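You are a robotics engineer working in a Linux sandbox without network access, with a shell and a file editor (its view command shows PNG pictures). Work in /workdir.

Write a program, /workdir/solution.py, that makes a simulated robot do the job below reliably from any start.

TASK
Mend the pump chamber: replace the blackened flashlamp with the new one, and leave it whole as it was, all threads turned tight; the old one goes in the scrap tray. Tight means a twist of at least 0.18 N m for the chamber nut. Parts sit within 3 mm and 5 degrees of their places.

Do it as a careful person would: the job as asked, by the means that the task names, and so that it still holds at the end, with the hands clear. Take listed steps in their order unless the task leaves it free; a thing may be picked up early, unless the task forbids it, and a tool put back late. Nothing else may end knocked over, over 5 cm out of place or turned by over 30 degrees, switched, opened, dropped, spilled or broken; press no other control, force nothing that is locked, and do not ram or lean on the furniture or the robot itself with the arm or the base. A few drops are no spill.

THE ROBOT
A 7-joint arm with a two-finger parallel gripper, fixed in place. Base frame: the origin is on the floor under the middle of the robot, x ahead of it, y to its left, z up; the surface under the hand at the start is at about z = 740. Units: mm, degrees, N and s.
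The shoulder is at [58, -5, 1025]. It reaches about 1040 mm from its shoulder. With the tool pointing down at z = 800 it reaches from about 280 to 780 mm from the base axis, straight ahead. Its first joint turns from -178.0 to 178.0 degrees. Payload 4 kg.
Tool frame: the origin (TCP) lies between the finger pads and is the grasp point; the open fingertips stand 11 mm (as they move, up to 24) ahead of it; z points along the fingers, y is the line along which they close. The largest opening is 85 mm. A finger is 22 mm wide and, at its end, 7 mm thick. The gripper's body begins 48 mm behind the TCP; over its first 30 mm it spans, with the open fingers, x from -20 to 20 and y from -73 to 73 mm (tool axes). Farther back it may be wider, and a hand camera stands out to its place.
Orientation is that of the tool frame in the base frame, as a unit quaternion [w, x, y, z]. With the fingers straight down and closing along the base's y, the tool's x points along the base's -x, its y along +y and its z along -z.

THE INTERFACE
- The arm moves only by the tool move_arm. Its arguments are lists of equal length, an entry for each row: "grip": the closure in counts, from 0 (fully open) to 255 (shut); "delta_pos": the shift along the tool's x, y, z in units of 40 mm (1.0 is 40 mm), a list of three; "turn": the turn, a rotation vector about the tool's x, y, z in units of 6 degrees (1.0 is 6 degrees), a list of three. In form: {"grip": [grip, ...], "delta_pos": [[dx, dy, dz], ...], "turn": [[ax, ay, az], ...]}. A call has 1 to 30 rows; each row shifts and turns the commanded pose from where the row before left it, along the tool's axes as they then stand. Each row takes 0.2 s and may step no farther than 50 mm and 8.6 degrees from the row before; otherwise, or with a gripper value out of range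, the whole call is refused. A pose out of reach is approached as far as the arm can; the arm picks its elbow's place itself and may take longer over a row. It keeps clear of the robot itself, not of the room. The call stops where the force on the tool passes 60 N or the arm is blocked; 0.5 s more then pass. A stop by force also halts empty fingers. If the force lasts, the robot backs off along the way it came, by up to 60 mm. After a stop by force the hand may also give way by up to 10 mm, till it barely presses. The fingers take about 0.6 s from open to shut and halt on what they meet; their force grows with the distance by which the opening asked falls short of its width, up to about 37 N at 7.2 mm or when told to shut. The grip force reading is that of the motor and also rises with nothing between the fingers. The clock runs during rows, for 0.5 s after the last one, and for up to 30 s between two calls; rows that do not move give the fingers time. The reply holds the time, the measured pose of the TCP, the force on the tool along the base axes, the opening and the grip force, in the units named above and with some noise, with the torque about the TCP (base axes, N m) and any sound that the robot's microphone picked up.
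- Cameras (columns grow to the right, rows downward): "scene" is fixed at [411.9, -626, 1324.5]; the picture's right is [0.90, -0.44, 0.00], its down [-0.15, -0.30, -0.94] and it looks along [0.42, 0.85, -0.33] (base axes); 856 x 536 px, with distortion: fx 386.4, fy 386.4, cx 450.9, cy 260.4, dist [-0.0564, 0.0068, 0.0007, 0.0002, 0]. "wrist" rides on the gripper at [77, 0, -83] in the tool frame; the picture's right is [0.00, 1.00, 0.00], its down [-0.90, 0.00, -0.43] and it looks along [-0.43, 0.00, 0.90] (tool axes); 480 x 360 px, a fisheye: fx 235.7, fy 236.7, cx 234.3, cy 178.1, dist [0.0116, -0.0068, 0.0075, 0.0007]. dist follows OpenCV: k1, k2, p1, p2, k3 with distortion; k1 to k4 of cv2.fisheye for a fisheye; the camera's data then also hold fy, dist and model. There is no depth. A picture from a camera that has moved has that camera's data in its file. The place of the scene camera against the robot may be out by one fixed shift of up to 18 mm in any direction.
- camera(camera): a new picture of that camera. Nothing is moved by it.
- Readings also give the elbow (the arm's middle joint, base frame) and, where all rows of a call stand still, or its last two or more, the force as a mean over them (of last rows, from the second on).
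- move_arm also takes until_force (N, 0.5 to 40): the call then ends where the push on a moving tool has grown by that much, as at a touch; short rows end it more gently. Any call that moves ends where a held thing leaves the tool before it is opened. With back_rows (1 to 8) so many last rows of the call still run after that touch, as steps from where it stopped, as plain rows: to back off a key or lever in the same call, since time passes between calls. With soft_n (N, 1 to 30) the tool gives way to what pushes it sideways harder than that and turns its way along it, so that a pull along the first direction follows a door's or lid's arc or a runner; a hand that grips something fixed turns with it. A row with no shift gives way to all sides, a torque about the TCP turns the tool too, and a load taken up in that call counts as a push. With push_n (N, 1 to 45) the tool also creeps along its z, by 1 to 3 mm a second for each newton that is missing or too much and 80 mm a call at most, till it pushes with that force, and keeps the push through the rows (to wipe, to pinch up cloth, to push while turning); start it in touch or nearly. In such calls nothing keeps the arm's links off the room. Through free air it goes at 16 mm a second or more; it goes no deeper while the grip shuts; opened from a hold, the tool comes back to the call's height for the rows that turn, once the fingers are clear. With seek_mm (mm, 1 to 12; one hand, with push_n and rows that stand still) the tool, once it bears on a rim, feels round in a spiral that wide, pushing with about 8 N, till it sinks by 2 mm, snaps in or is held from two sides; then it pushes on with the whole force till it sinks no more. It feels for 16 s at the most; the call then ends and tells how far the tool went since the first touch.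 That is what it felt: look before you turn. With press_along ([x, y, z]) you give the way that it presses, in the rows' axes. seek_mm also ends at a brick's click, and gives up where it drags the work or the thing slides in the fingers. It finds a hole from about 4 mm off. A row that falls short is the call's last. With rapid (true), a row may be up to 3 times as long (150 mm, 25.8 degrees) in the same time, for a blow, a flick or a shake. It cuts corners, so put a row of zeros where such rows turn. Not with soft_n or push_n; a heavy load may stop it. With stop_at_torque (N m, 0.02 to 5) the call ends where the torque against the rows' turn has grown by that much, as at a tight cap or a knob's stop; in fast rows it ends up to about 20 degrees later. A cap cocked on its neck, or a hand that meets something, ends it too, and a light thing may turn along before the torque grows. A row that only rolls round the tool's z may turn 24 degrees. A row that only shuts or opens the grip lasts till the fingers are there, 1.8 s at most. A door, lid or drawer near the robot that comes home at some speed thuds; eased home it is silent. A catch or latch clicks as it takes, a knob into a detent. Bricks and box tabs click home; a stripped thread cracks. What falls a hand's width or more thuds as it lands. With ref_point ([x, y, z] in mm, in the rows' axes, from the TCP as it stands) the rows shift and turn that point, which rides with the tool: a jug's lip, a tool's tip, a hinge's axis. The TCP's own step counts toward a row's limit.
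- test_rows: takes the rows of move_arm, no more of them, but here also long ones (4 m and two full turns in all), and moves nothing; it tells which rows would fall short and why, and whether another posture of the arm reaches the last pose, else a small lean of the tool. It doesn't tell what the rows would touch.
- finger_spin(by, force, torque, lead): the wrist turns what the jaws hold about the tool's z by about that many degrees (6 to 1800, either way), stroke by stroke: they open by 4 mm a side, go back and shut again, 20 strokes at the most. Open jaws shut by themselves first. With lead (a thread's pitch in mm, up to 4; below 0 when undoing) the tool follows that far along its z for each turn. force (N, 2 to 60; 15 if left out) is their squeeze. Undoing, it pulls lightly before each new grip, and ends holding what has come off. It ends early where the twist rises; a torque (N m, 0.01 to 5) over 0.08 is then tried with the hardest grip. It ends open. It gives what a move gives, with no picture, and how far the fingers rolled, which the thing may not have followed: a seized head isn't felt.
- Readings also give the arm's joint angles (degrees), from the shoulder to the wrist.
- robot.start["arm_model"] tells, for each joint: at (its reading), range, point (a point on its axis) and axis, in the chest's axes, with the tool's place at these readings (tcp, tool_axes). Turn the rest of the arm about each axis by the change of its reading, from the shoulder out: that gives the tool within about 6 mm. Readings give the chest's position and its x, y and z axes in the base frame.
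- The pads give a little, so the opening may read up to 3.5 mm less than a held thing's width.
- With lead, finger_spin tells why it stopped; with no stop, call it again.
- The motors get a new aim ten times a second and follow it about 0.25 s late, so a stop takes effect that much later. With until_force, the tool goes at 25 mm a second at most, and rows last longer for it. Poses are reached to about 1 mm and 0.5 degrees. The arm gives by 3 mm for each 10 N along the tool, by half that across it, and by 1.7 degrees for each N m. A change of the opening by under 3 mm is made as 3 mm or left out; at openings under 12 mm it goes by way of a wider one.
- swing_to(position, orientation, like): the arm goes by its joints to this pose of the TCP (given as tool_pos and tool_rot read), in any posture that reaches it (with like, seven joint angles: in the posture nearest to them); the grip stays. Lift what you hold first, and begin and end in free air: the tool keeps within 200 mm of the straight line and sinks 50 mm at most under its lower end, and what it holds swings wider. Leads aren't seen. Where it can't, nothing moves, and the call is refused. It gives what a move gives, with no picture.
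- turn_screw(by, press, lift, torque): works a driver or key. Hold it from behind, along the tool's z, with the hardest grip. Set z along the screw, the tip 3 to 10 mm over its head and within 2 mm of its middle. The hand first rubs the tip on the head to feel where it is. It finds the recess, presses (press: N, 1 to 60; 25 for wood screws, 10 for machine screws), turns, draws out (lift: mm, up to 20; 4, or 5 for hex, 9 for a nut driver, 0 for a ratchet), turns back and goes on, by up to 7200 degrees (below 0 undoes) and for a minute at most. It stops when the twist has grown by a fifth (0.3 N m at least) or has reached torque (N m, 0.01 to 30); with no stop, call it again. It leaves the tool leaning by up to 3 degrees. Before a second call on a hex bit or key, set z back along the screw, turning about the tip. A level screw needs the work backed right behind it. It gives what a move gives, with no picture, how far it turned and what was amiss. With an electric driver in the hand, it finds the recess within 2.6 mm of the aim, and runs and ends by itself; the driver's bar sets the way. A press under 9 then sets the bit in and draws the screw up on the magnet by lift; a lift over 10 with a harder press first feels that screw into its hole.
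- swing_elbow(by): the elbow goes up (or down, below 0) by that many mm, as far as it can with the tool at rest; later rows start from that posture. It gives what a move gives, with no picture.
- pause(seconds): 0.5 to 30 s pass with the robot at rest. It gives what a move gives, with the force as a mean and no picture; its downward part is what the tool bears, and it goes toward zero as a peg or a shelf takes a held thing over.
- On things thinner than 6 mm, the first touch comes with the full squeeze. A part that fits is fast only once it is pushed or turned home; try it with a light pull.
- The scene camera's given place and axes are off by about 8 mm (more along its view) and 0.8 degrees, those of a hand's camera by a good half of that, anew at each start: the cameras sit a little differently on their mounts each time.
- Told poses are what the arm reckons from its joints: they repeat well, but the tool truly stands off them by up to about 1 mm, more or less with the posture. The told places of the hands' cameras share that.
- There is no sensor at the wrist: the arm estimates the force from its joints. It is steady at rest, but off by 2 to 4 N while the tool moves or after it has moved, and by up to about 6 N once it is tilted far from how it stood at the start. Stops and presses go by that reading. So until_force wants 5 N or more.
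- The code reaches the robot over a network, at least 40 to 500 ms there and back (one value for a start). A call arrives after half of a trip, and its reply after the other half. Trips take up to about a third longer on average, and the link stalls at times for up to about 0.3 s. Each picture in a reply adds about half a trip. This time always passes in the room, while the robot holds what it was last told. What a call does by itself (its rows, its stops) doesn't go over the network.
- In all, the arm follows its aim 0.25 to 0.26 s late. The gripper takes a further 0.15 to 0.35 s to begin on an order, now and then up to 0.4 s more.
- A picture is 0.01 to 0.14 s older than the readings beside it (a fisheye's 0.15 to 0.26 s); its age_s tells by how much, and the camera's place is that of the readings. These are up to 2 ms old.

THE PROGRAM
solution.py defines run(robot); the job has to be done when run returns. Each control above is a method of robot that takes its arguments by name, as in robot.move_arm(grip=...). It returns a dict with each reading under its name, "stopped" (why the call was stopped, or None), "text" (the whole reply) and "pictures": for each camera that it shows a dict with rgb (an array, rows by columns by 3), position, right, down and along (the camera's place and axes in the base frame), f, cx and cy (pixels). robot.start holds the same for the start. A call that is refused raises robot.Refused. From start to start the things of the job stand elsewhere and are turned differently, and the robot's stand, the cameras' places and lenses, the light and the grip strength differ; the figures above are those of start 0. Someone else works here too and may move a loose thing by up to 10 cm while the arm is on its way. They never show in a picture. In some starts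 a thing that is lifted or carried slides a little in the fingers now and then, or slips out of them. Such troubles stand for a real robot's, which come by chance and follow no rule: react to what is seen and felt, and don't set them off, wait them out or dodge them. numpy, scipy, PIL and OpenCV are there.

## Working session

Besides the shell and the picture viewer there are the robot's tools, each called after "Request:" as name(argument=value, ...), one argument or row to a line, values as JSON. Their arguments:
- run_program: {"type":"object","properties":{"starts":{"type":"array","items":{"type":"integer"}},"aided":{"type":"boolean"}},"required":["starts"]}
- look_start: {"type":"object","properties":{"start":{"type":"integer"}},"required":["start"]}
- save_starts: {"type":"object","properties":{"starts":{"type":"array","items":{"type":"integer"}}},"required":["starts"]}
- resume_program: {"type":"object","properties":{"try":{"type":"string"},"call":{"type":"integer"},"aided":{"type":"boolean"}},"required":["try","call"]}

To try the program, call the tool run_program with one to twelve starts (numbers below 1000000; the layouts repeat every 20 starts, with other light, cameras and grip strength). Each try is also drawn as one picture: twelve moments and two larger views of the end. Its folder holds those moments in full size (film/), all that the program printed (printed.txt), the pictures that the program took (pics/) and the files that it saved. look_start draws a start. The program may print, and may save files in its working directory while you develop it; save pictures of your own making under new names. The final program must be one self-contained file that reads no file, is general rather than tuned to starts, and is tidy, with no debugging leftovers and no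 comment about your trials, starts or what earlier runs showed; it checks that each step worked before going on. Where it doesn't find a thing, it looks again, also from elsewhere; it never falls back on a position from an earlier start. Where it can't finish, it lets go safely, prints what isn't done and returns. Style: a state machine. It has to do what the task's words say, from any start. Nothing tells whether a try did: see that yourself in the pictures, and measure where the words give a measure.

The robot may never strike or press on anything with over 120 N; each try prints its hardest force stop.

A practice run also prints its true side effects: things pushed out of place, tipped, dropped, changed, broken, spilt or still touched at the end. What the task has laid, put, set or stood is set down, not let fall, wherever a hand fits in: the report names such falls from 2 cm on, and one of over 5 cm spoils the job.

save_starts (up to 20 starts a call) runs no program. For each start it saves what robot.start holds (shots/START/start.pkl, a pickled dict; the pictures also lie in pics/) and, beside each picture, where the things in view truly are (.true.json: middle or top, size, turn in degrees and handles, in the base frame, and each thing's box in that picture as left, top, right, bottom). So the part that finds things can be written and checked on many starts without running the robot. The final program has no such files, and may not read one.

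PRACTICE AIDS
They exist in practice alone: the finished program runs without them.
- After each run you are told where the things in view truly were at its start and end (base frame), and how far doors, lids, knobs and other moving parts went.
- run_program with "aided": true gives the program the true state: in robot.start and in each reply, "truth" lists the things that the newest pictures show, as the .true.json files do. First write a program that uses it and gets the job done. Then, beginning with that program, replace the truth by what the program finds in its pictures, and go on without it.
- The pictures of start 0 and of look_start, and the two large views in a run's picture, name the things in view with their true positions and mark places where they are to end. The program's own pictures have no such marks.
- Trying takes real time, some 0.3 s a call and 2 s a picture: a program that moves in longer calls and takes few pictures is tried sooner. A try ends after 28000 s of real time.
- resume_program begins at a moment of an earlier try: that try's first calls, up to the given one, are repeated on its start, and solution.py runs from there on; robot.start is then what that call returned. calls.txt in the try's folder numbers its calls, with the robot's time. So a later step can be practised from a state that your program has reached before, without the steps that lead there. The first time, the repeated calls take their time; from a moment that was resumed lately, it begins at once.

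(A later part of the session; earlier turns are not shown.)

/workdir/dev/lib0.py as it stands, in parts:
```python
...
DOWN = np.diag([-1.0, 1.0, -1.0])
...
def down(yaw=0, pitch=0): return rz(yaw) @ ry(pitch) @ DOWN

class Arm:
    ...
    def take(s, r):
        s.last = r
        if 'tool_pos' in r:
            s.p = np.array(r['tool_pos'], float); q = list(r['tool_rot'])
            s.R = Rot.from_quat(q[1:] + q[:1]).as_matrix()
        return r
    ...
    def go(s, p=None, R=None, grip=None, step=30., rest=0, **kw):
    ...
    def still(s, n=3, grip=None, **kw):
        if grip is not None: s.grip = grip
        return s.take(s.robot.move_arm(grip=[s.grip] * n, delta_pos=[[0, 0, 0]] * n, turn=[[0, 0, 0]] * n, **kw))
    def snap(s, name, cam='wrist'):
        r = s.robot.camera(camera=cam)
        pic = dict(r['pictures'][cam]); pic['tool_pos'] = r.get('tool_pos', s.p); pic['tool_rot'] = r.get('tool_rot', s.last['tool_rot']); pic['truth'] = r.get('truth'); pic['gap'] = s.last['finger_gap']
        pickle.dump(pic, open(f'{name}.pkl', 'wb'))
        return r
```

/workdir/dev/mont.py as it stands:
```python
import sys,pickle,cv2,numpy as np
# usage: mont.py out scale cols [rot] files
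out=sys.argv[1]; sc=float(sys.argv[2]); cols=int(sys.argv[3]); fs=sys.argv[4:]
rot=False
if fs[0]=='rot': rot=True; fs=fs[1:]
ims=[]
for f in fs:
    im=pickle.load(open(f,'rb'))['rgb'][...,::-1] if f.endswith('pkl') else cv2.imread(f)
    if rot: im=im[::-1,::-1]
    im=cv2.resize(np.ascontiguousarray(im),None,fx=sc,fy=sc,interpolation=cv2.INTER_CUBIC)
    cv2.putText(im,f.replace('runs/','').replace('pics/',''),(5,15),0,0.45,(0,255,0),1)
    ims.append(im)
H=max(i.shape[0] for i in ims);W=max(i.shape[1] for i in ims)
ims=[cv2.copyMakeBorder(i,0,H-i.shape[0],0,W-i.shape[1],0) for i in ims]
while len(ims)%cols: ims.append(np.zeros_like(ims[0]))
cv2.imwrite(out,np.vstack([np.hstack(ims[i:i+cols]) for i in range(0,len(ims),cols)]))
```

View /workdir/v/a.png

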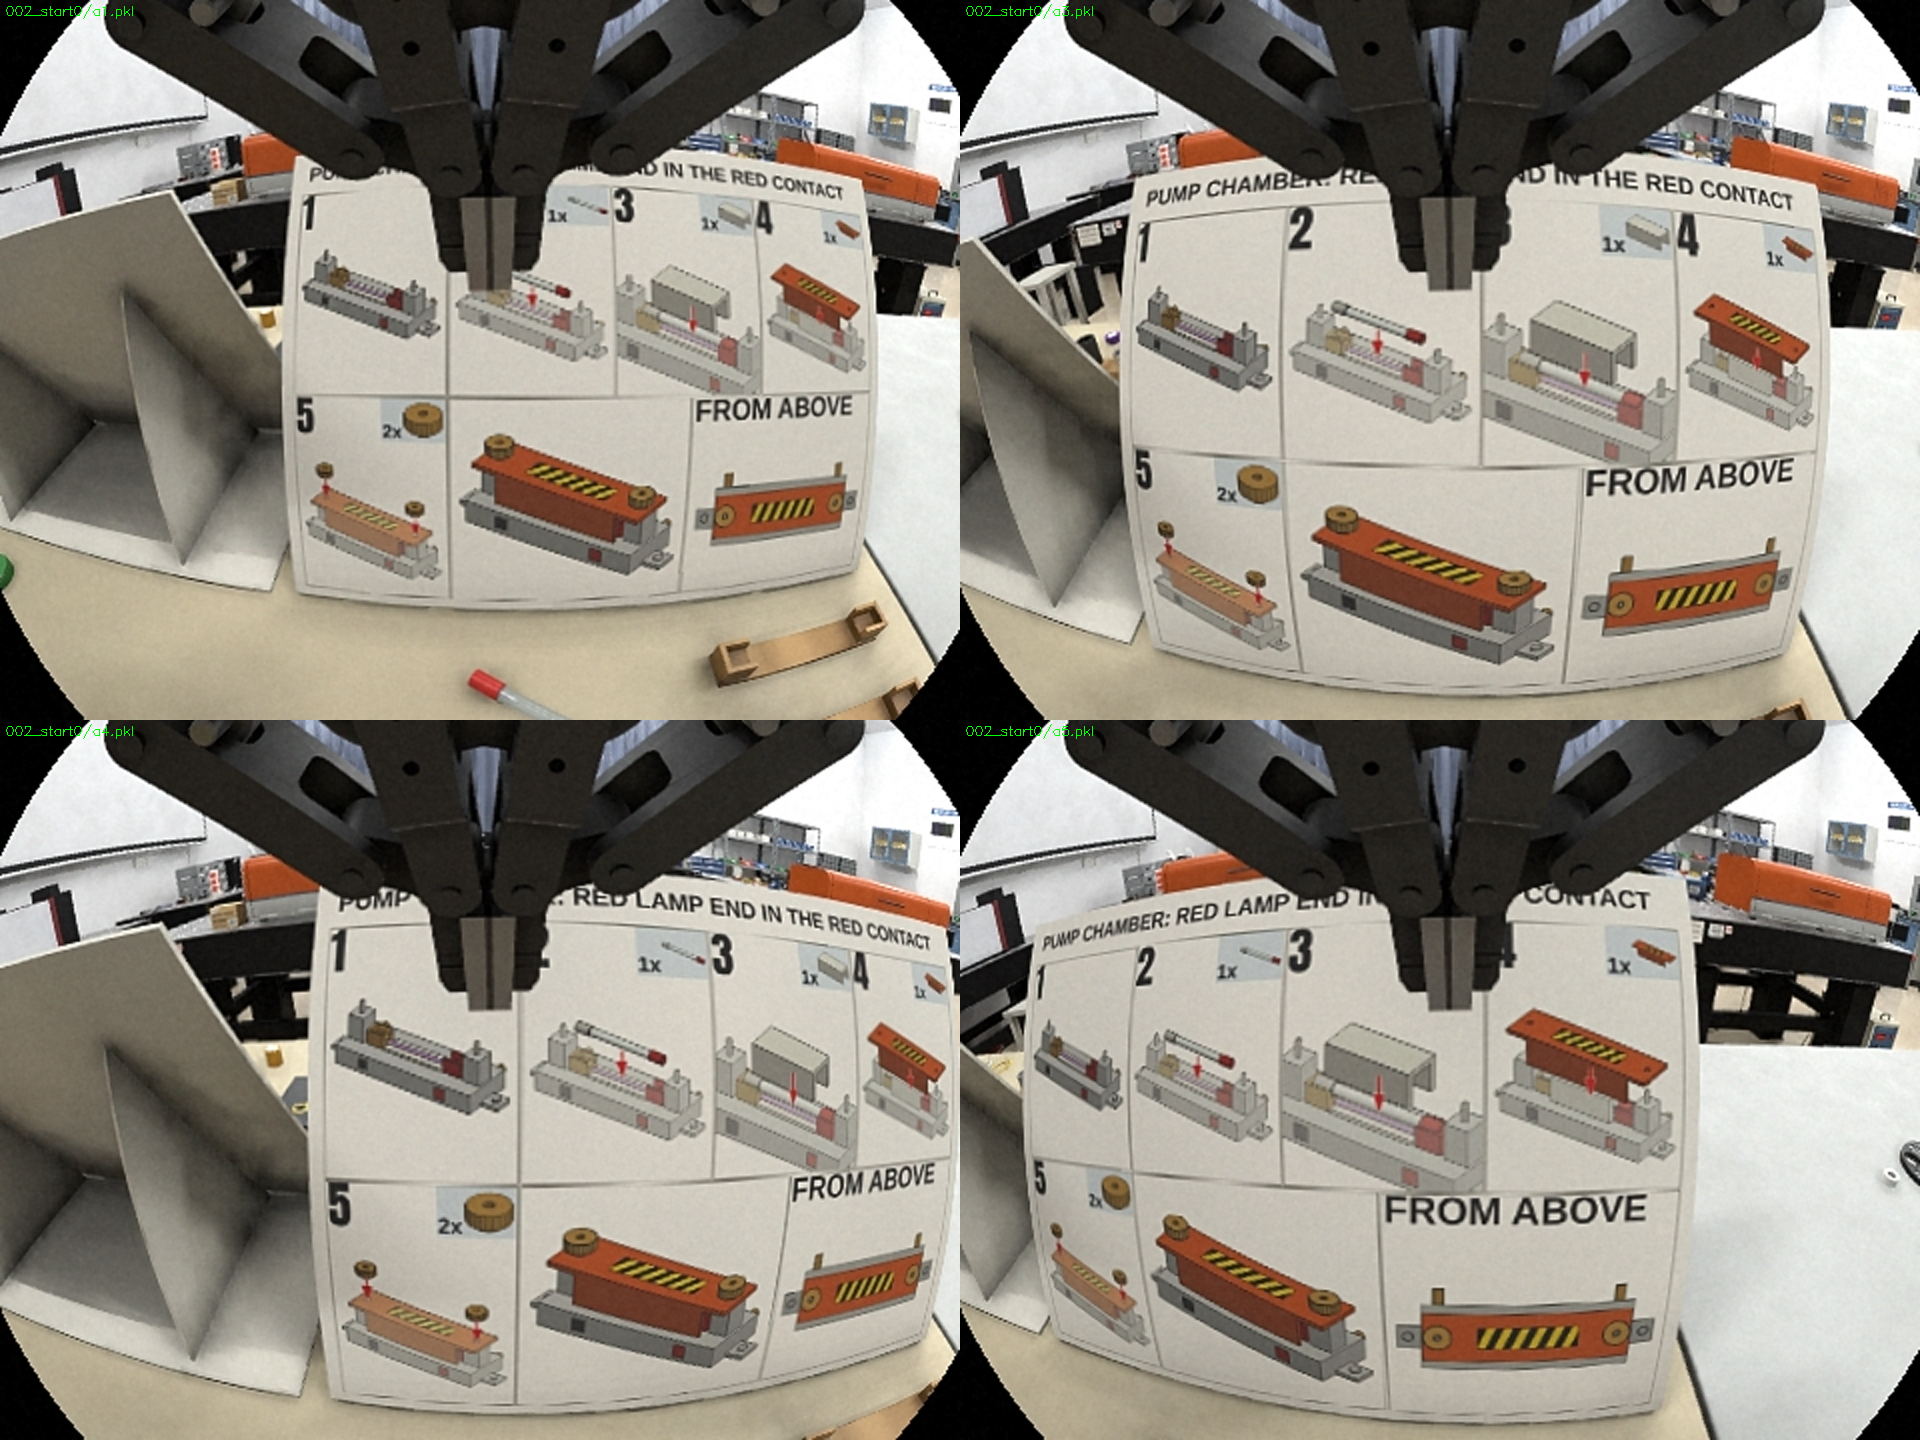

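View /workdir/v/b.png

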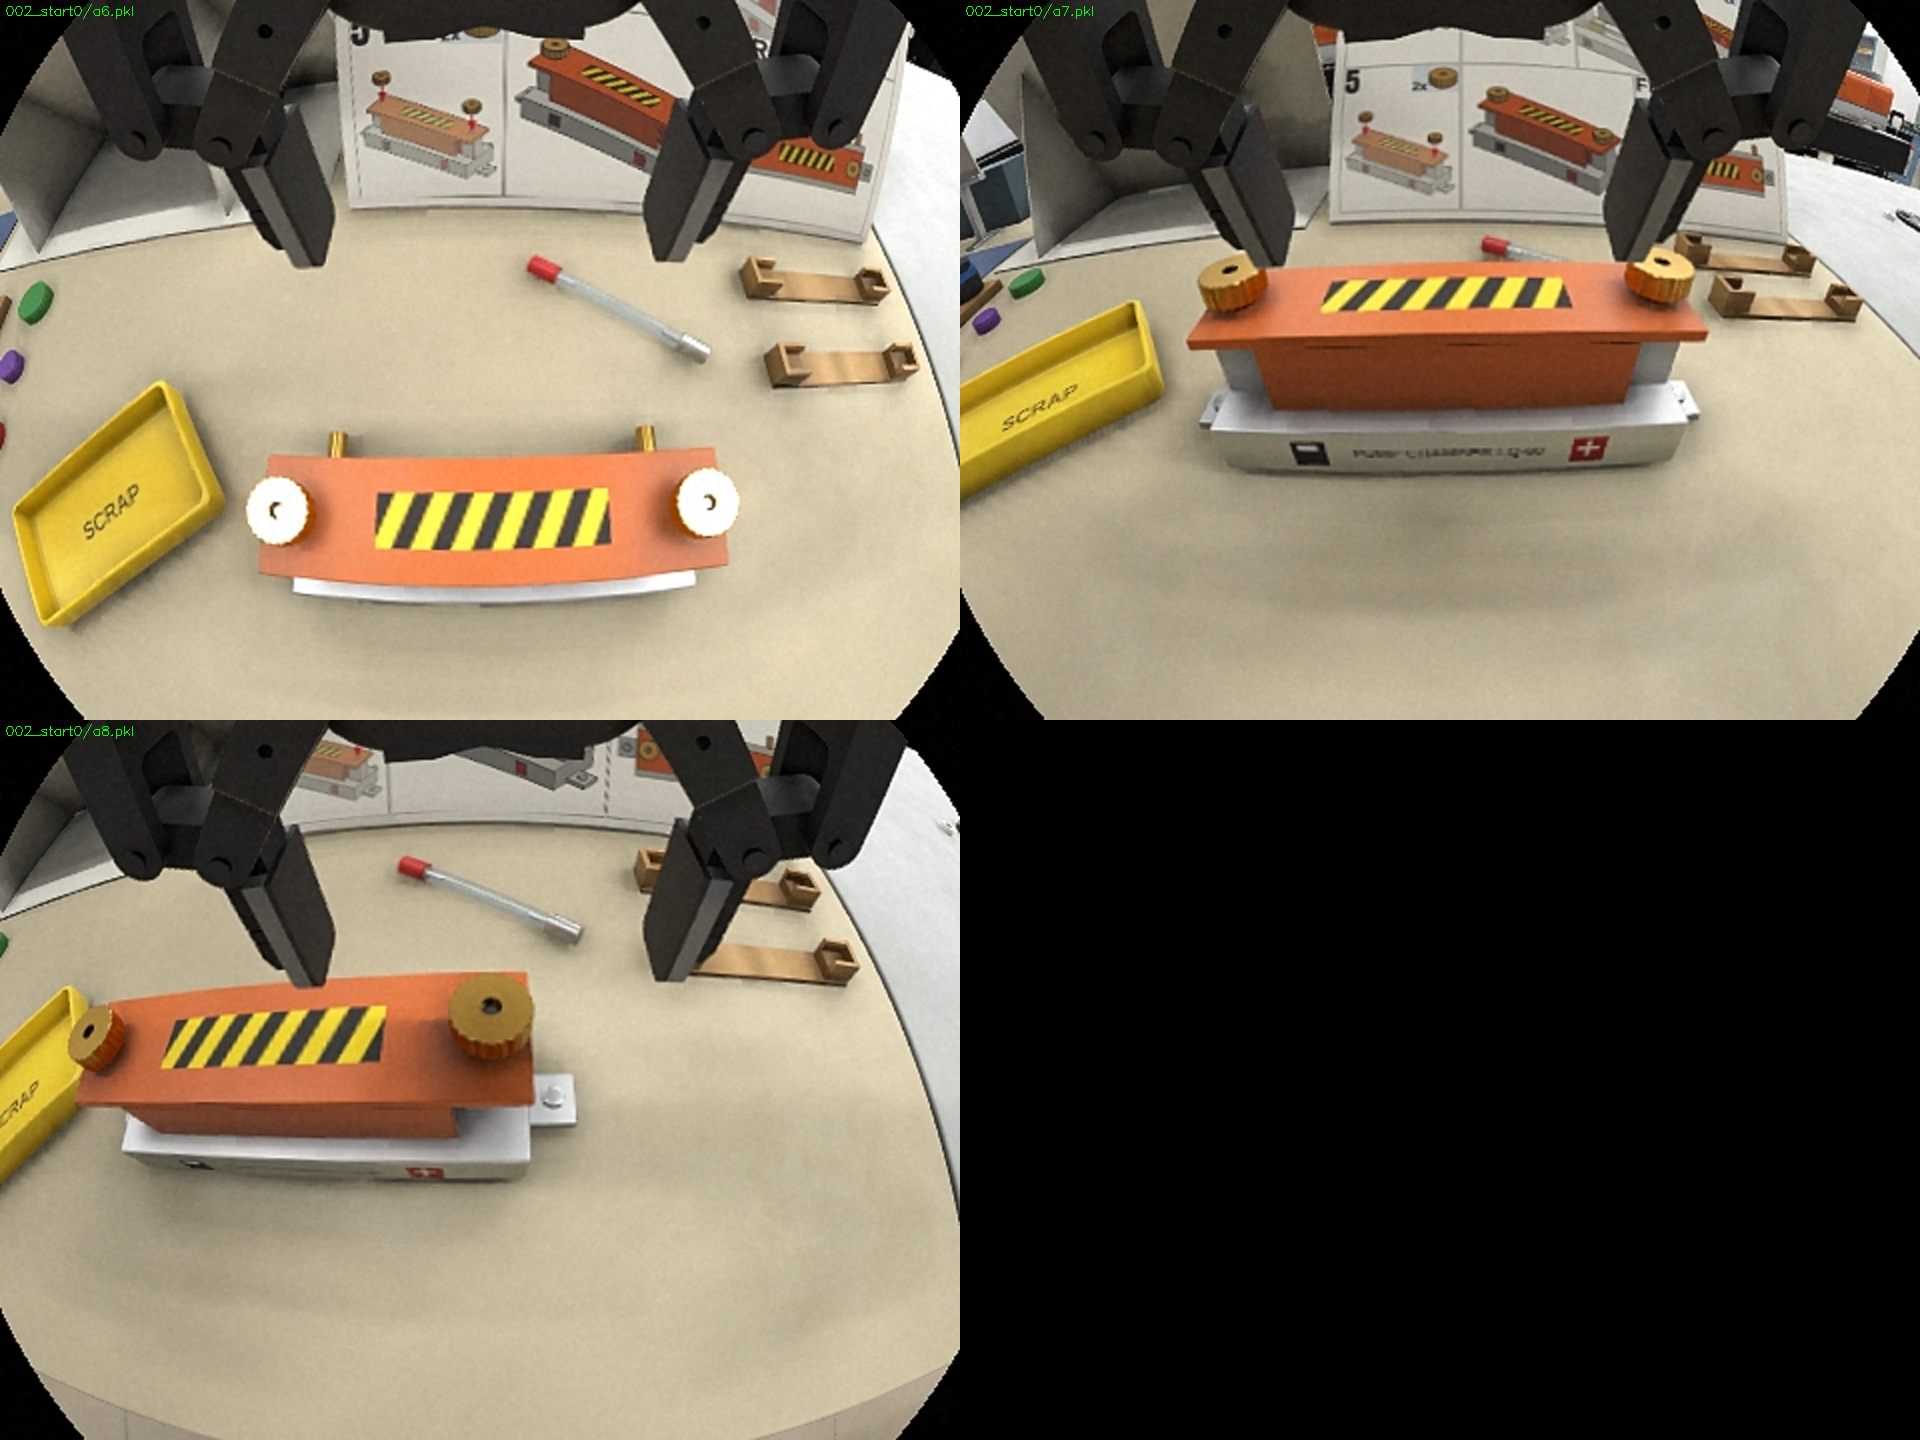

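```bash
cd /workdir; cat >> dev/lib0.py <<'EOF'
    def brief(s, tag=''):
        r = s.last
        skip = ('pictures', 'text', 'truth', 'chest position', 'chest axes', 'elbow', 'arm_model', 'tool_rot', 'tool_pos','t','ft_force','torque','finger_gap','grasp_force','joint angles', "joints allow a turn about the tool's z of",'mean force')
        e = Rot.from_matrix(s.R @ DOWN.T).as_euler('ZYX', degrees=True)
        print(tag, 't', r['t'], 'p', r['tool_pos'], 'ypr', np.round(e, 1).tolist(), 'F', r.get('mean force', r['ft_force']), 'T', r['torque'], 'gap', r['finger_gap'], r['grasp_force'], 'J', [round(j) for j in r['joint angles']], {k: v for k, v in r.items() if k not in skip and v is not None})
    def truth(s, name, keys=('lamp', 'chamber c', 'nut', 'refl'), cam='wrist'):
        r = s.snap(name, cam)
        T = r['truth']; T = T['things'] if isinstance(T, dict) else T
        for t in T:
            if any(k in t['name'] for k in keys): print('     ', {k: v for k, v in t.items() if k != 'box'})
        return T
def G(gap): return int(round(min(255, max(0, (85.1 - gap) * 3.0))))
EOF
cat > dev/e2.py <<'EOF'
def run(robot):
    a = Arm(robot); a.brief('start')
    a.go([350,-20,900], down(-90), grip=255); a.brief('1')
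    a.go([350,-20,775], down(-90), grip=255); a.brief('1')
    a.go([350,-20,755], down(-90), step=2, until_force=6); a.brief('touch')
    a.still(3); a.brief('still')
    a.go([350,-20,880], down(-90), grip=G(45)); a.brief('1')
    a.go([440,-101,880], down(-90)); a.brief('1')
    a.go([440,-101,850], down(-90)); a.brief('1'); a.truth('b0')
    a.go([440,-101,828], down(-90)); a.brief('1')
    a.go([440,-101,828], down(-90)); a.brief('1')
    a.truth('b1')
    a.still(1, grip=G(23)); a.brief('grip'); a.truth('b2')
    r=a.take(robot.finger_spin(by=-360, force=30, lead=-1.0)); print(r['text']); a.brief('spin'); a.truth('b3')
    r=a.take(robot.finger_spin(by=-360, force=30, lead=-1.0, torque=0.6)); print(r['text']); a.brief('spin'); a.truth('b4')
    r=a.take(robot.finger_spin(by=-360, force=30, lead=-1.0)); a.brief('spin'); a.truth('b5')
EOF
cat dev/lib0.py dev/e2.py > solution.py
```

```text
(no output)
```

Request:
run_program(
  starts=[0],
  aided=true,
)

```text
start 0: the program ran to its end; ended at 138 s after 19 calls; force stops 0; side effects: none; picture: runs/003_start0/film.png
truly, at the start (base frame, mm): new flashlamp middle [567.0, -98.0, 746.0], turned 57.0 degrees; chamber cover middle [440.0, -20.0, 783.0], turned -90.0 degrees; chamber nut middle [440.0, 61.0, 808.0], turned -90.0 degrees; chamber nut middle [440.0, -101.0, 808.0], turned -90.0 degrees; scrap tray top [435.0, 219.0, 744.0], turned -53.0 degrees; scrap tray middle [435.0, 219.0, 751.0], turned -53.0 degrees; pump chamber leaflet middle [743.0, -136.0, 873.0], turned -92.0 degrees; microscope leaflet middle [751.0, 310.0, 873.0], turned 90.0 degrees; purple lens cap middle [537.0, 392.0, 746.0], turned -90.0 degrees; green lens cap middle [601.0, 392.0, 746.0], turned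 -90.0 degrees; red lens cap middle [473.0, 392.0, 746.0], turned -90.0 degrees; blue lens cap middle [409.0, 392.0, 746.0], turned -90.0 degrees
truly, at the end (base frame, mm): new flashlamp middle [567.0, -98.0, 746.0], turned 57.0 degrees; chamber cover middle [440.0, -20.0, 783.0], turned -90.0 degrees; chamber nut middle [440.0, 61.0, 808.0], turned -90.0 degrees; chamber nut middle [440.0, -101.0, 811.0], turned -90.0 degrees; pump chamber leaflet middle [743.0, -136.0, 873.0], turned -92.0 degrees; scrap tray middle [435.0, 219.0, 751.0], turned -53.0 degrees
0, 12.0, 12.0], 'yaw': 57.0, 'tilt': 0, 'foot_top_z': [740.0, 752.0]}
      {'name': 'chamber cover', 'centre': [440.0, -20.0, 783.0], 'size': [188.0, 50.0, 35.0], 'yaw': -90.0, 'tilt': 0, 'foot_top_z': [766.0, 801.0]}
      {'name': 'chamber nut', 'centre': [440.0, 61.0, 808.0], 'size': [26.0, 26.0, 14.0], 'yaw': -90.0, 'tilt': 0, 'foot_top_z': [801.0, 815.0]}
      {'name': 'chamber nut', 'centre': [440.0, -101.0, 809.0], 'size': [26.0, 26.0, 14.0], 'yaw': -90.0, 'tilt': 0, 'foot_top_z': [802.0, 816.0]}
t: 96.8
tool_pos: [441.0, -100.9, 830.8]
tool_rot: [-0.002, 0.709, 0.705, -0.004]
ft_force: [0.0, -0.1, 0.4]
mean force: [0.06, -0.04, 0.4]
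torque: [-0.02, 0.16, -0.1]
finger_gap: 38.3
grasp_force: 0.0
joint angles: [-35.9, 33.3, -29.8, 112.7, 25.0, 40.9, 80.5]
elbow: [242.1, -139.1, 1378.1]
chest position: [0.0, 0.0, 1024.6]
chest axes: [[1.0, 0.0, 0.0], [0.0, 1.0, 0.0], [0.0, 0.0, 1.0]]
fingers rolled: -360.0
strokes: 4
spin t 96.8 p [441.0, -100.9, 830.8] ypr [-90.3, -0.2, -0.5] F [0.06, -0.04, 0.4] T [-0.02, 0.16, -0.1] gap 38.3 0.0 J [-36, 33, -30, 113, 25, 41, 80] {'fingers rolled': -360.0, 'strokes': 4}
      {'name': 'new flashlamp', 'centre': [567.0, -98.0, 746.0], 'size': [122.0, 12.0, 12.0], 'yaw': 57.0, 'tilt': 0, 'foot_top_z': [740.0, 752.0]}
      {'name': 'chamber cover', 'centre': [440.0, -20.0, 783.0], 'size': [188.0, 50.0, 35.0], 'yaw': -90.0, 'tilt': 0, 'foot_top_z': [766.0, 801.0]}
      {'name': 'chamber nut', 'centre': [440.0, 61.0, 808.0], 'size': [26.0, 26.0, 14.0], 'yaw': -90.0, 'tilt': 0, 'foot_top_z': [801.0, 815.0]}
      {'name': 'chamber nut', 'centre': [440.0, -101.0, 810.0], 'size': [26.0, 26.0, 14.0], 'yaw': -90.0, 'tilt': 0, 'foot_top_z': [803.0, 817.0]}
spin t 137.5 p [441.1, -100.0, 832.0] ypr [-90.2, -0.2, -0.6] F [0.62, -0.48, -2.08] T [0.12, 0.12, 0.1] gap 38.3 0.0 J [-36, 33, -30, 112, 25, 41, 80] {'fingers rolled': -360.0, 'strokes': 4}
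      {'name': 'new flashlamp', 'centre': [567.0, -98.0, 746.0], 'size': [122.0, 12.0, 12.0], 'yaw': 57.0, 'tilt': 0, 'foot_top_z': [740.0, 752.0]}
      {'name': 'chamber cover', 'centre': [440.0, -20.0, 783.0], 'size': [188.0, 50.0, 35.0], 'yaw': -90.0, 'tilt': 0, 'foot_top_z': [766.0, 801.0]}
      {'name': 'chamber nut', 'centre': [440.0, 61.0, 808.0], 'size': [26.0, 26.0, 14.0], 'yaw': -90.0, 'tilt': 0, 'foot_top_z': [801.0, 815.0]}
      {'name': 'chamber nut', 'centre': [440.0, -101.0, 811.0], 'size': [26.0, 26.0, 14.0], 'yaw': -90.0, 'tilt': 0, 'foot_top_z': [804.0, 818.0]}
```

```bash
cd /workdir; cat runs/$(ls runs | tail -1)/printed.txt | grep -v -e lamp -e cover -e '61.0, 808' -e ^chest -e ^elbow
```

```text
start t 0.0 p [538.3, 78.3, 1013.0] ypr [0.1, -0.1, -0.0] F [-0.2, 0.0, -0.2] T [0.0, -0.03, -0.01] gap 85.1 0.0 J [-22, 35, -55, 78, 29, 80, 147] {}
1 t 3.0 p [349.2, -20.0, 899.9] ypr [-90.2, 0.2, -0.0] F [2.0, 2.2, 1.1] T [-0.17, 0.49, 0.14] gap 0.0 29.5 J [-35, 13, -35, 126, 11, 44, 82] {}
1 t 4.6 p [351.3, -19.8, 774.6] ypr [-90.2, 0.2, -0.1] F [2.2, 0.5, 0.7] T [-0.16, 0.41, 0.16] gap 0.0 29.6 J [-18, 32, -18, 134, 31, 17, 62] {}
touch t 6.8 p [350.3, -20.3, 764.0] ypr [-89.6, -0.2, -0.3] F [0.9, 0.9, 2.4] T [0.12, 0.26, 0.19] gap 0.0 29.5 J [-15, 34, -14, 135, 33, 15, 61] {'stopped': "stopped in row 8: the force on the tool changed by as much as was asked; the commanded pose now lies on the row's line, as far along as the tool got", 'stopped in row 8': "the force on the tool changed by as much as was asked; the commanded pose now lies on the row's line, as far along as the tool got"}
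still t 8.1 p [350.5, -20.2, 764.0] ypr [-89.6, -0.3, -0.3] F [0.83, 1.2, 2.02] T [0.13, 0.25, 0.19] gap 0.0 29.7 J [-15, 34, -14, 135, 33, 15, 61] {}
1 t 9.6 p [349.3, -19.6, 879.9] ypr [-90.0, -0.1, 0.4] F [1.7, 1.1, 0.3] T [-0.06, 0.2, -0.19] gap 45.5 0.0 J [-33, 16, -35, 128, 15, 39, 78] {}
1 t 11.4 p [439.6, -102.4, 879.7] ypr [-90.2, 0.2, -0.1] F [-0.3, 1.9, 1.1] T [-0.15, -0.02, 0.06] gap 45.5 0.1 J [-38, 28, -31, 110, 18, 48, 87] {}
1 t 12.2 p [440.3, -100.7, 850.0] ypr [-90.0, 0.2, -0.1] F [-0.5, 1.1, 1.9] T [-0.22, -0.06, 0.01] gap 45.5 0.0 J [-36, 31, -29, 112, 21, 43, 85] {}
      {'name': 'chamber nut', 'centre': [440.0, -101.0, 808.0], 'size': [26.0, 26.0, 14.0], 'yaw': -90.0, 'tilt': 0, 'foot_top_z': [801.0, 815.0]}
1 t 13.3 p [439.7, -100.6, 828.5] ypr [-90.2, -0.4, 0.1] F [0.6, 2.6, 1.9] T [-0.37, 0.24, 0.22] gap 45.5 0.0 J [-34, 32, -27, 114, 23, 39, 82] {}
1 t 14.2 p [439.8, -101.0, 827.5] ypr [-90.0, 0.2, 0.0] F [0.8, 1.2, 1.1] T [-0.04, 0.12, 0.29] gap 45.5 0.0 J [-35, 33, -27, 114, 23, 39, 83] {}
      {'name': 'chamber nut', 'centre': [440.0, -101.0, 808.0], 'size': [26.0, 26.0, 14.0], 'yaw': -90.0, 'tilt': 0, 'foot_top_z': [801.0, 815.0]}
grip t 15.6 p [440.7, -100.9, 827.5] ypr [-90.1, 0.2, 0.1] F [1.47, 0.92, -0.18] T [-0.05, -0.02, 0.24] gap 25.9 16.4 J [-35, 33, -27, 113, 23, 39, 83] {}
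      {'name': 'chamber nut', 'centre': [440.0, -101.0, 808.0], 'size': [26.0, 26.0, 14.0], 'yaw': -90.0, 'tilt': 0, 'foot_top_z': [801.0, 815.0]}
t: 56.1
tool_pos: [440.7, -100.8, 829.2]
tool_rot: [-0.002, 0.708, 0.706, 0.0]
ft_force: [1.5, 1.3, 0.5]
mean force: [1.45, 1.27, 0.49]
torque: [-0.25, 0.18, 0.0]
finger_gap: 38.3
grasp_force: 0.0
joint angles: [-35.5, 33.2, -28.8, 113.0, 24.1, 40.0, 81.6]
fingers rolled: -360.0
strokes: 4
spin t 56.1 p [440.7, -100.8, 829.2] ypr [-90.2, 0.2, -0.2] F [1.45, 1.27, 0.49] T [-0.25, 0.18, 0.0] gap 38.3 0.0 J [-36, 33, -29, 113, 24, 40, 82] {'fingers rolled': -360.0, 'strokes': 4}
      {'name': 'chamber nut', 'centre': [440.0, -101.0, 809.0], 'size': [26.0, 26.0, 14.0], 'yaw': -90.0, 'tilt': 0, 'foot_top_z': [802.0, 816.0]}
t: 96.8
tool_pos: [441.0, -100.9, 830.8]
tool_rot: [-0.002, 0.709, 0.705, -0.004]
ft_force: [0.0, -0.1, 0.4]
mean force: [0.06, -0.04, 0.4]
torque: [-0.02, 0.16, -0.1]
finger_gap: 38.3
grasp_force: 0.0
joint angles: [-35.9, 33.3, -29.8, 112.7, 25.0, 40.9, 80.5]
fingers rolled: -360.0
strokes: 4
spin t 96.8 p [441.0, -100.9, 830.8] ypr [-90.3, -0.2, -0.5] F [0.06, -0.04, 0.4] T [-0.02, 0.16, -0.1] gap 38.3 0.0 J [-36, 33, -30, 113, 25, 41, 80] {'fingers rolled': -360.0, 'strokes': 4}
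      {'name': 'chamber nut', 'centre': [440.0, -101.0, 810.0], 'size': [26.0, 26.0, 14.0], 'yaw': -90.0, 'tilt': 0, 'foot_top_z': [803.0, 817.0]}
spin t 137.5 p [441.1, -100.0, 832.0] ypr [-90.2, -0.2, -0.6] F [0.62, -0.48, -2.08] T [0.12, 0.12, 0.1] gap 38.3 0.0 J [-36, 33, -30, 112, 25, 41, 80] {'fingers rolled': -360.0, 'strokes': 4}
      {'name': 'chamber nut', 'centre': [440.0, -101.0, 811.0], 'size': [26.0, 26.0, 14.0], 'yaw': -90.0, 'tilt': 0, 'foot_top_z': [804.0, 818.0]}
```

```bash
cd /workdir; cat > dev/e3.py <<'EOF'
def run(robot):
    a = Arm(robot, G(38)); a.brief('start')
    for i in range(12):
        r=a.take(robot.finger_spin(by=-360, force=30, lead=-1.0)); a.brief('spin'); a.truth(f'c{i}',('nut',))
        if r['finger_gap']<30: break
    print(r['text'])
    a.grip=255
    a.go(a.p+[0,0,30]); a.brief('up'); a.truth('d0',('nut',))
    a.go(a.p+[0,-35,0]); a.brief('up'); a.truth('d1',('nut',))
    a.go(a.p+[30,35,-20]); a.brief('up'); a.truth('d2',('nut',))
EOF
cat dev/lib0.py dev/e3.py > solution.py
```

```text
(no output)
```

Request:
resume_program(
  try="003_start0",
  call=18,
  aided=true,
)

```text
start 0: the program ran to its end; ended at 273 s after 14 calls; force stops 0; side effects: pc nut1 is still touched; picture: runs/004_start0/film.png
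truly, at the start (base frame, mm): new flashlamp middle [567.0, -98.0, 746.0], turned 57.0 degrees; chamber cover middle [440.0, -20.0, 783.0], turned -90.0 degrees; chamber nut middle [440.0, 61.0, 808.0], turned -90.0 degrees; chamber nut middle [440.0, -101.0, 808.0], turned -90.0 degrees; scrap tray top [435.0, 219.0, 744.0], turned -53.0 degrees; scrap tray middle [435.0, 219.0, 751.0], turned -53.0 degrees; pump chamber leaflet middle [743.0, -136.0, 873.0], turned -92.0 degrees; microscope leaflet middle [751.0, 310.0, 873.0], turned 90.0 degrees; purple lens cap middle [537.0, 392.0, 746.0], turned -90.0 degrees; green lens cap middle [601.0, 392.0, 746.0], turned -90.0 degrees; red lens cap middle [473.0, 392.0, 746.0], turned -90.0 degrees; blue lens cap middle [409.0, 392.0, 746.0], turned -90.0 degrees
truly, at the end (base frame, mm): new flashlamp middle [567.0, -98.0, 746.0], turned 57.0 degrees; chamber cover middle [440.0, -20.0, 783.0], turned -90.0 degrees; chamber nut middle [440.0, 61.0, 808.0], turned -90.0 degrees; chamber nut middle [470.0, -101.0, 829.0], turned 18.0 degrees; scrap tray top [435.0, 219.0, 744.0], turned -53.0 degrees; pump chamber leaflet middle [743.0, -136.0, 873.0], turned -92.0 degrees; scrap tray middle [435.0, 219.0, 751.0], turned -53.0 degrees
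': 0, 'foot_top_z': [801.0, 815.0]}
      {'name': 'chamber nut', 'centre': [440.0, -101.0, 814.0], 'size': [26.0, 26.0, 14.0], 'yaw': -92.0, 'tilt': 0, 'foot_top_z': [807.0, 821.0]}
spin t 268.4 p [441.0, -100.1, 841.8] ypr [19.6, 1.0, -0.2] F [0.8, 0.4, -2.0] T [0.18, 0.13, -0.14] gap 25.9 37.0 J [-54, 45, -62, 111, 50, 57, 167] {'stopped': 'it has come off its thread and is still held', 'fingers rolled': -110.0, 'strokes': 2}
      {'name': 'chamber nut', 'centre': [440.0, 61.0, 808.0], 'size': [26.0, 26.0, 14.0], 'yaw': -90.0, 'tilt': 0, 'foot_top_z': [801.0, 815.0]}
      {'name': 'chamber nut', 'centre': [440.0, -101.0, 819.0], 'size': [26.0, 26.0, 14.0], 'yaw': 18.0, 'tilt': 2, 'foot_top_z': [812.0, 827.0]}
t: 268.4
tool_pos: [441.0, -100.1, 841.8]
tool_rot: [-0.008, -0.17, 0.985, -0.003]
ft_force: [0.8, 0.4, -2.0]
torque: [0.18, 0.13, -0.14]
finger_gap: 25.9
grasp_force: 37.0
joint angles: [-53.7, 45.4, -62.2, 111.1, 49.6, 56.8, 166.8]
elbow: [228.0, -243.0, 1324.0]
chest position: [0.0, 0.0, 1024.6]
chest axes: [[1.0, 0.0, 0.0], [0.0, 1.0, 0.0], [0.0, 0.0, 1.0]]
fingers rolled: -110.0
strokes: 2
stopped: it has come off its thread and is still held
up t 269.5 p [441.3, -100.3, 872.4] ypr [19.6, 1.0, -0.3] F [-0.1, 0.1, -0.6] T [0.0, 0.1, -0.01] gap 25.9 36.7 J [-57, 45, -69, 109, 49, 63, 167] {}
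      {'name': 'chamber nut', 'centre': [440.0, 61.0, 808.0], 'size': [26.0, 26.0, 14.0], 'yaw': -90.0, 'tilt': 0, 'foot_top_z': [801.0, 815.0]}
      {'name': 'chamber nut', 'centre': [440.0, -101.0, 850.0], 'size': [26.0, 26.0, 14.0], 'yaw': 18.0, 'tilt': 2, 'foot_top_z': [842.0, 857.0]}
up t 271.0 p [441.5, -135.7, 872.2] ypr [19.6, 1.1, -0.3] F [-1.4, 2.7, 2.0] T [-0.36, -0.01, 0.01] gap 25.9 36.9 J [-62, 49, -72, 107, 52, 67, 170] {}
      {'name': 'chamber nut', 'centre': [440.0, 61.0, 808.0], 'size': [26.0, 26.0, 14.0], 'yaw': -90.0, 'tilt': 0, 'foot_top_z': [801.0, 815.0]}
      {'name': 'chamber nut', 'centre': [440.0, -136.0, 850.0], 'size': [26.0, 26.0, 14.0], 'yaw': 18.0, 'tilt': 2, 'foot_top_z': [842.0, 857.0]}
up t 272.2 p [471.3, -100.5, 851.4] ypr [19.6, 1.1, -0.3] F [1.3, 0.3, 1.0] T [-0.07, 0.13, 0.1] gap 25.9 37.0 J [-53, 51, -69, 105, 54, 65, 164] {}
      {'name': 'chamber nut', 'centre': [440.0, 61.0, 808.0], 'size': [26.0, 26.0, 14.0], 'yaw': -90.0, 'tilt': 0, 'foot_top_z': [801.0, 815.0]}
      {'name': 'chamber nut', 'centre': [470.0, -101.0, 829.0], 'size': [26.0, 26.0, 14.0], 'yaw': 18.0, 'tilt': 2, 'foot_top_z': [822.0, 836.0]}
```

```bash
cd /workdir; ls runs; cat runs/$(ls runs | tail -1)/printed.txt | grep -v -e lamp -e cover -e '61.0, 808' -e ^chest -e ^elbow
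```

```text
002_start0
003_start0
004_start0
start t 137.5 p [440.8, -99.9, 832.0] ypr [-90.2, -0.2, -0.6] F [0.62, -0.48, -2.08] T [0.12, 0.12, 0.1] gap 38.3 0.0 J [-36, 33, -30, 112, 25, 41, 80] {'fingers rolled': -360.0, 'strokes': 4}
spin t 178.6 p [440.9, -100.9, 833.7] ypr [-90.2, -0.2, -0.6] F [0.75, 1.99, -1.0] T [-0.27, 0.15, 0.05] gap 38.3 0.1 J [-36, 33, -30, 112, 25, 42, 81] {'fingers rolled': -360.0, 'strokes': 4}
      {'name': 'chamber nut', 'centre': [440.0, -101.0, 812.0], 'size': [26.0, 26.0, 14.0], 'yaw': -91.0, 'tilt': 0, 'foot_top_z': [805.0, 819.0]}
spin t 219.2 p [441.0, -100.1, 834.6] ypr [-90.2, -0.5, -0.6] F [0.96, 0.85, 1.55] T [0.09, 0.27, -0.07] gap 38.3 0.0 J [-36, 33, -30, 112, 25, 42, 80] {'fingers rolled': -360.0, 'strokes': 4}
      {'name': 'chamber nut', 'centre': [440.0, -101.0, 813.0], 'size': [26.0, 26.0, 14.0], 'yaw': -92.0, 'tilt': 0, 'foot_top_z': [806.0, 820.0]}
spin t 259.9 p [441.0, -100.8, 836.5] ypr [-90.3, -0.5, -0.6] F [0.68, -0.49, 1.36] T [0.05, 0.13, 0.0] gap 38.3 0.1 J [-36, 33, -30, 112, 25, 42, 80] {'fingers rolled': -360.0, 'strokes': 4}
      {'name': 'chamber nut', 'centre': [440.0, -101.0, 814.0], 'size': [26.0, 26.0, 14.0], 'yaw': -92.0, 'tilt': 0, 'foot_top_z': [807.0, 821.0]}
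spin t 268.4 p [441.0, -100.1, 841.8] ypr [19.6, 1.0, -0.2] F [0.8, 0.4, -2.0] T [0.18, 0.13, -0.14] gap 25.9 37.0 J [-54, 45, -62, 111, 50, 57, 167] {'stopped': 'it has come off its thread and is still held', 'fingers rolled': -110.0, 'strokes': 2}
      {'name': 'chamber nut', 'centre': [440.0, -101.0, 819.0], 'size': [26.0, 26.0, 14.0], 'yaw': 18.0, 'tilt': 2, 'foot_top_z': [812.0, 827.0]}
t: 268.4
tool_pos: [441.0, -100.1, 841.8]
tool_rot: [-0.008, -0.17, 0.985, -0.003]
ft_force: [0.8, 0.4, -2.0]
torque: [0.18, 0.13, -0.14]
finger_gap: 25.9
grasp_force: 37.0
joint angles: [-53.7, 45.4, -62.2, 111.1, 49.6, 56.8, 166.8]
fingers rolled: -110.0
strokes: 2
stopped: it has come off its thread and is still held
up t 269.5 p [441.3, -100.3, 872.4] ypr [19.6, 1.0, -0.3] F [-0.1, 0.1, -0.6] T [0.0, 0.1, -0.01] gap 25.9 36.7 J [-57, 45, -69, 109, 49, 63, 167] {}
      {'name': 'chamber nut', 'centre': [440.0, -101.0, 850.0], 'size': [26.0, 26.0, 14.0], 'yaw': 18.0, 'tilt': 2, 'foot_top_z': [842.0, 857.0]}
up t 271.0 p [441.5, -135.7, 872.2] ypr [19.6, 1.1, -0.3] F [-1.4, 2.7, 2.0] T [-0.36, -0.01, 0.01] gap 25.9 36.9 J [-62, 49, -72, 107, 52, 67, 170] {}
      {'name': 'chamber nut', 'centre': [440.0, -136.0, 850.0], 'size': [26.0, 26.0, 14.0], 'yaw': 18.0, 'tilt': 2, 'foot_top_z': [842.0, 857.0]}
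up t 272.2 p [471.3, -100.5, 851.4] ypr [19.6, 1.1, -0.3] F [1.3, 0.3, 1.0] T [-0.07, 0.13, 0.1] gap 25.9 37.0 J [-53, 51, -69, 105, 54, 65, 164] {}
      {'name': 'chamber nut', 'centre': [470.0, -101.0, 829.0], 'size': [26.0, 26.0, 14.0], 'yaw': 18.0, 'tilt': 2, 'foot_top_z': [822.0, 836.0]}
```

```bash
cd /workdir; cat > dev/e4.py <<'EOF'
def run(robot):
    a = Arm(robot, 255); a.brief('start')
    a.go([440,-101,870], down(-90)); a.brief('up')
    a.go([340,-101,870], down(-90)); a.brief('up')
    a.go([340,-101,780], down(-90)); a.brief('up')
    for i in range(5):
        a.go([340,-101,775], down(-90)); a.brief('fine')
        a.still(1); a.brief('   still')
    a.truth('e0',('nut',))
    a.go([340,-101,760], down(-90), step=1.5, until_force=6); a.brief('touch')
    a.still(1,grip=G(40)); a.brief('open'); a.truth('e1',('nut',))
    a.go([340,-101,870], down(-90)); a.brief('up')
    a.go([440,-101,860], down(-90)); a.brief('up');a.truth('e2',('nut',))
    a.go([440,61,860], down(-180)); a.brief('up')
    a.go([440,61,860], down(-270)); a.brief('up')
    a.go([440,61,860], down(-330)); a.brief('up')
    for i in range(4):
        a.go([440,61,828], down(-330), rest=1); a.brief('fine')
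    def roll(deg, dz, **kw):
        n = int(math.ceil(abs(deg)/23.9))
        return a.take(robot.move_arm(grip=[a.grip]*n, delta_pos=[[0,0,dz/n/40]]*n, turn=[[0,0,deg/n/6]]*n, **kw))
    for i in range(9):
        t=time.time()
        a.still(1,grip=255); a.brief('shut')
        try:
            roll(-300,-300/360)
        except robot.Refused as e:
            print(e); roll(-300,0)
        a.brief('rolled')
        if i>=7: a.truth(f'f{i}',('nut',))
        a.still(1,grip=G(36)); a.brief('open')
        roll(300,0); a.brief('back')
        a.go([440,61,828+min(6,(i+1)*300/360)], down(-330), rest=1); a.brief('fine')
        a.truth(f'f{i}',('nut',)); print(time.time()-t)
    a.still(1,grip=255); a.brief('shut')
    a.go(a.p+[0,0,30],step=2,until_force=10); a.brief('up'); a.truth('g0',('nut',))
EOF
cat dev/lib0.py dev/e4.py > solution.py; R=runs/004_start0; python3 dev/mont.py v/a.png 2 2 runs/003_start0/b0.pkl $R/d0.pkl $R/d1.pkl $R/d2.pkl; tail -3 $R/calls.txt
```

```text
30 271.1 s camera
31 272.2 s move_arm
32 272.4 s camera
```

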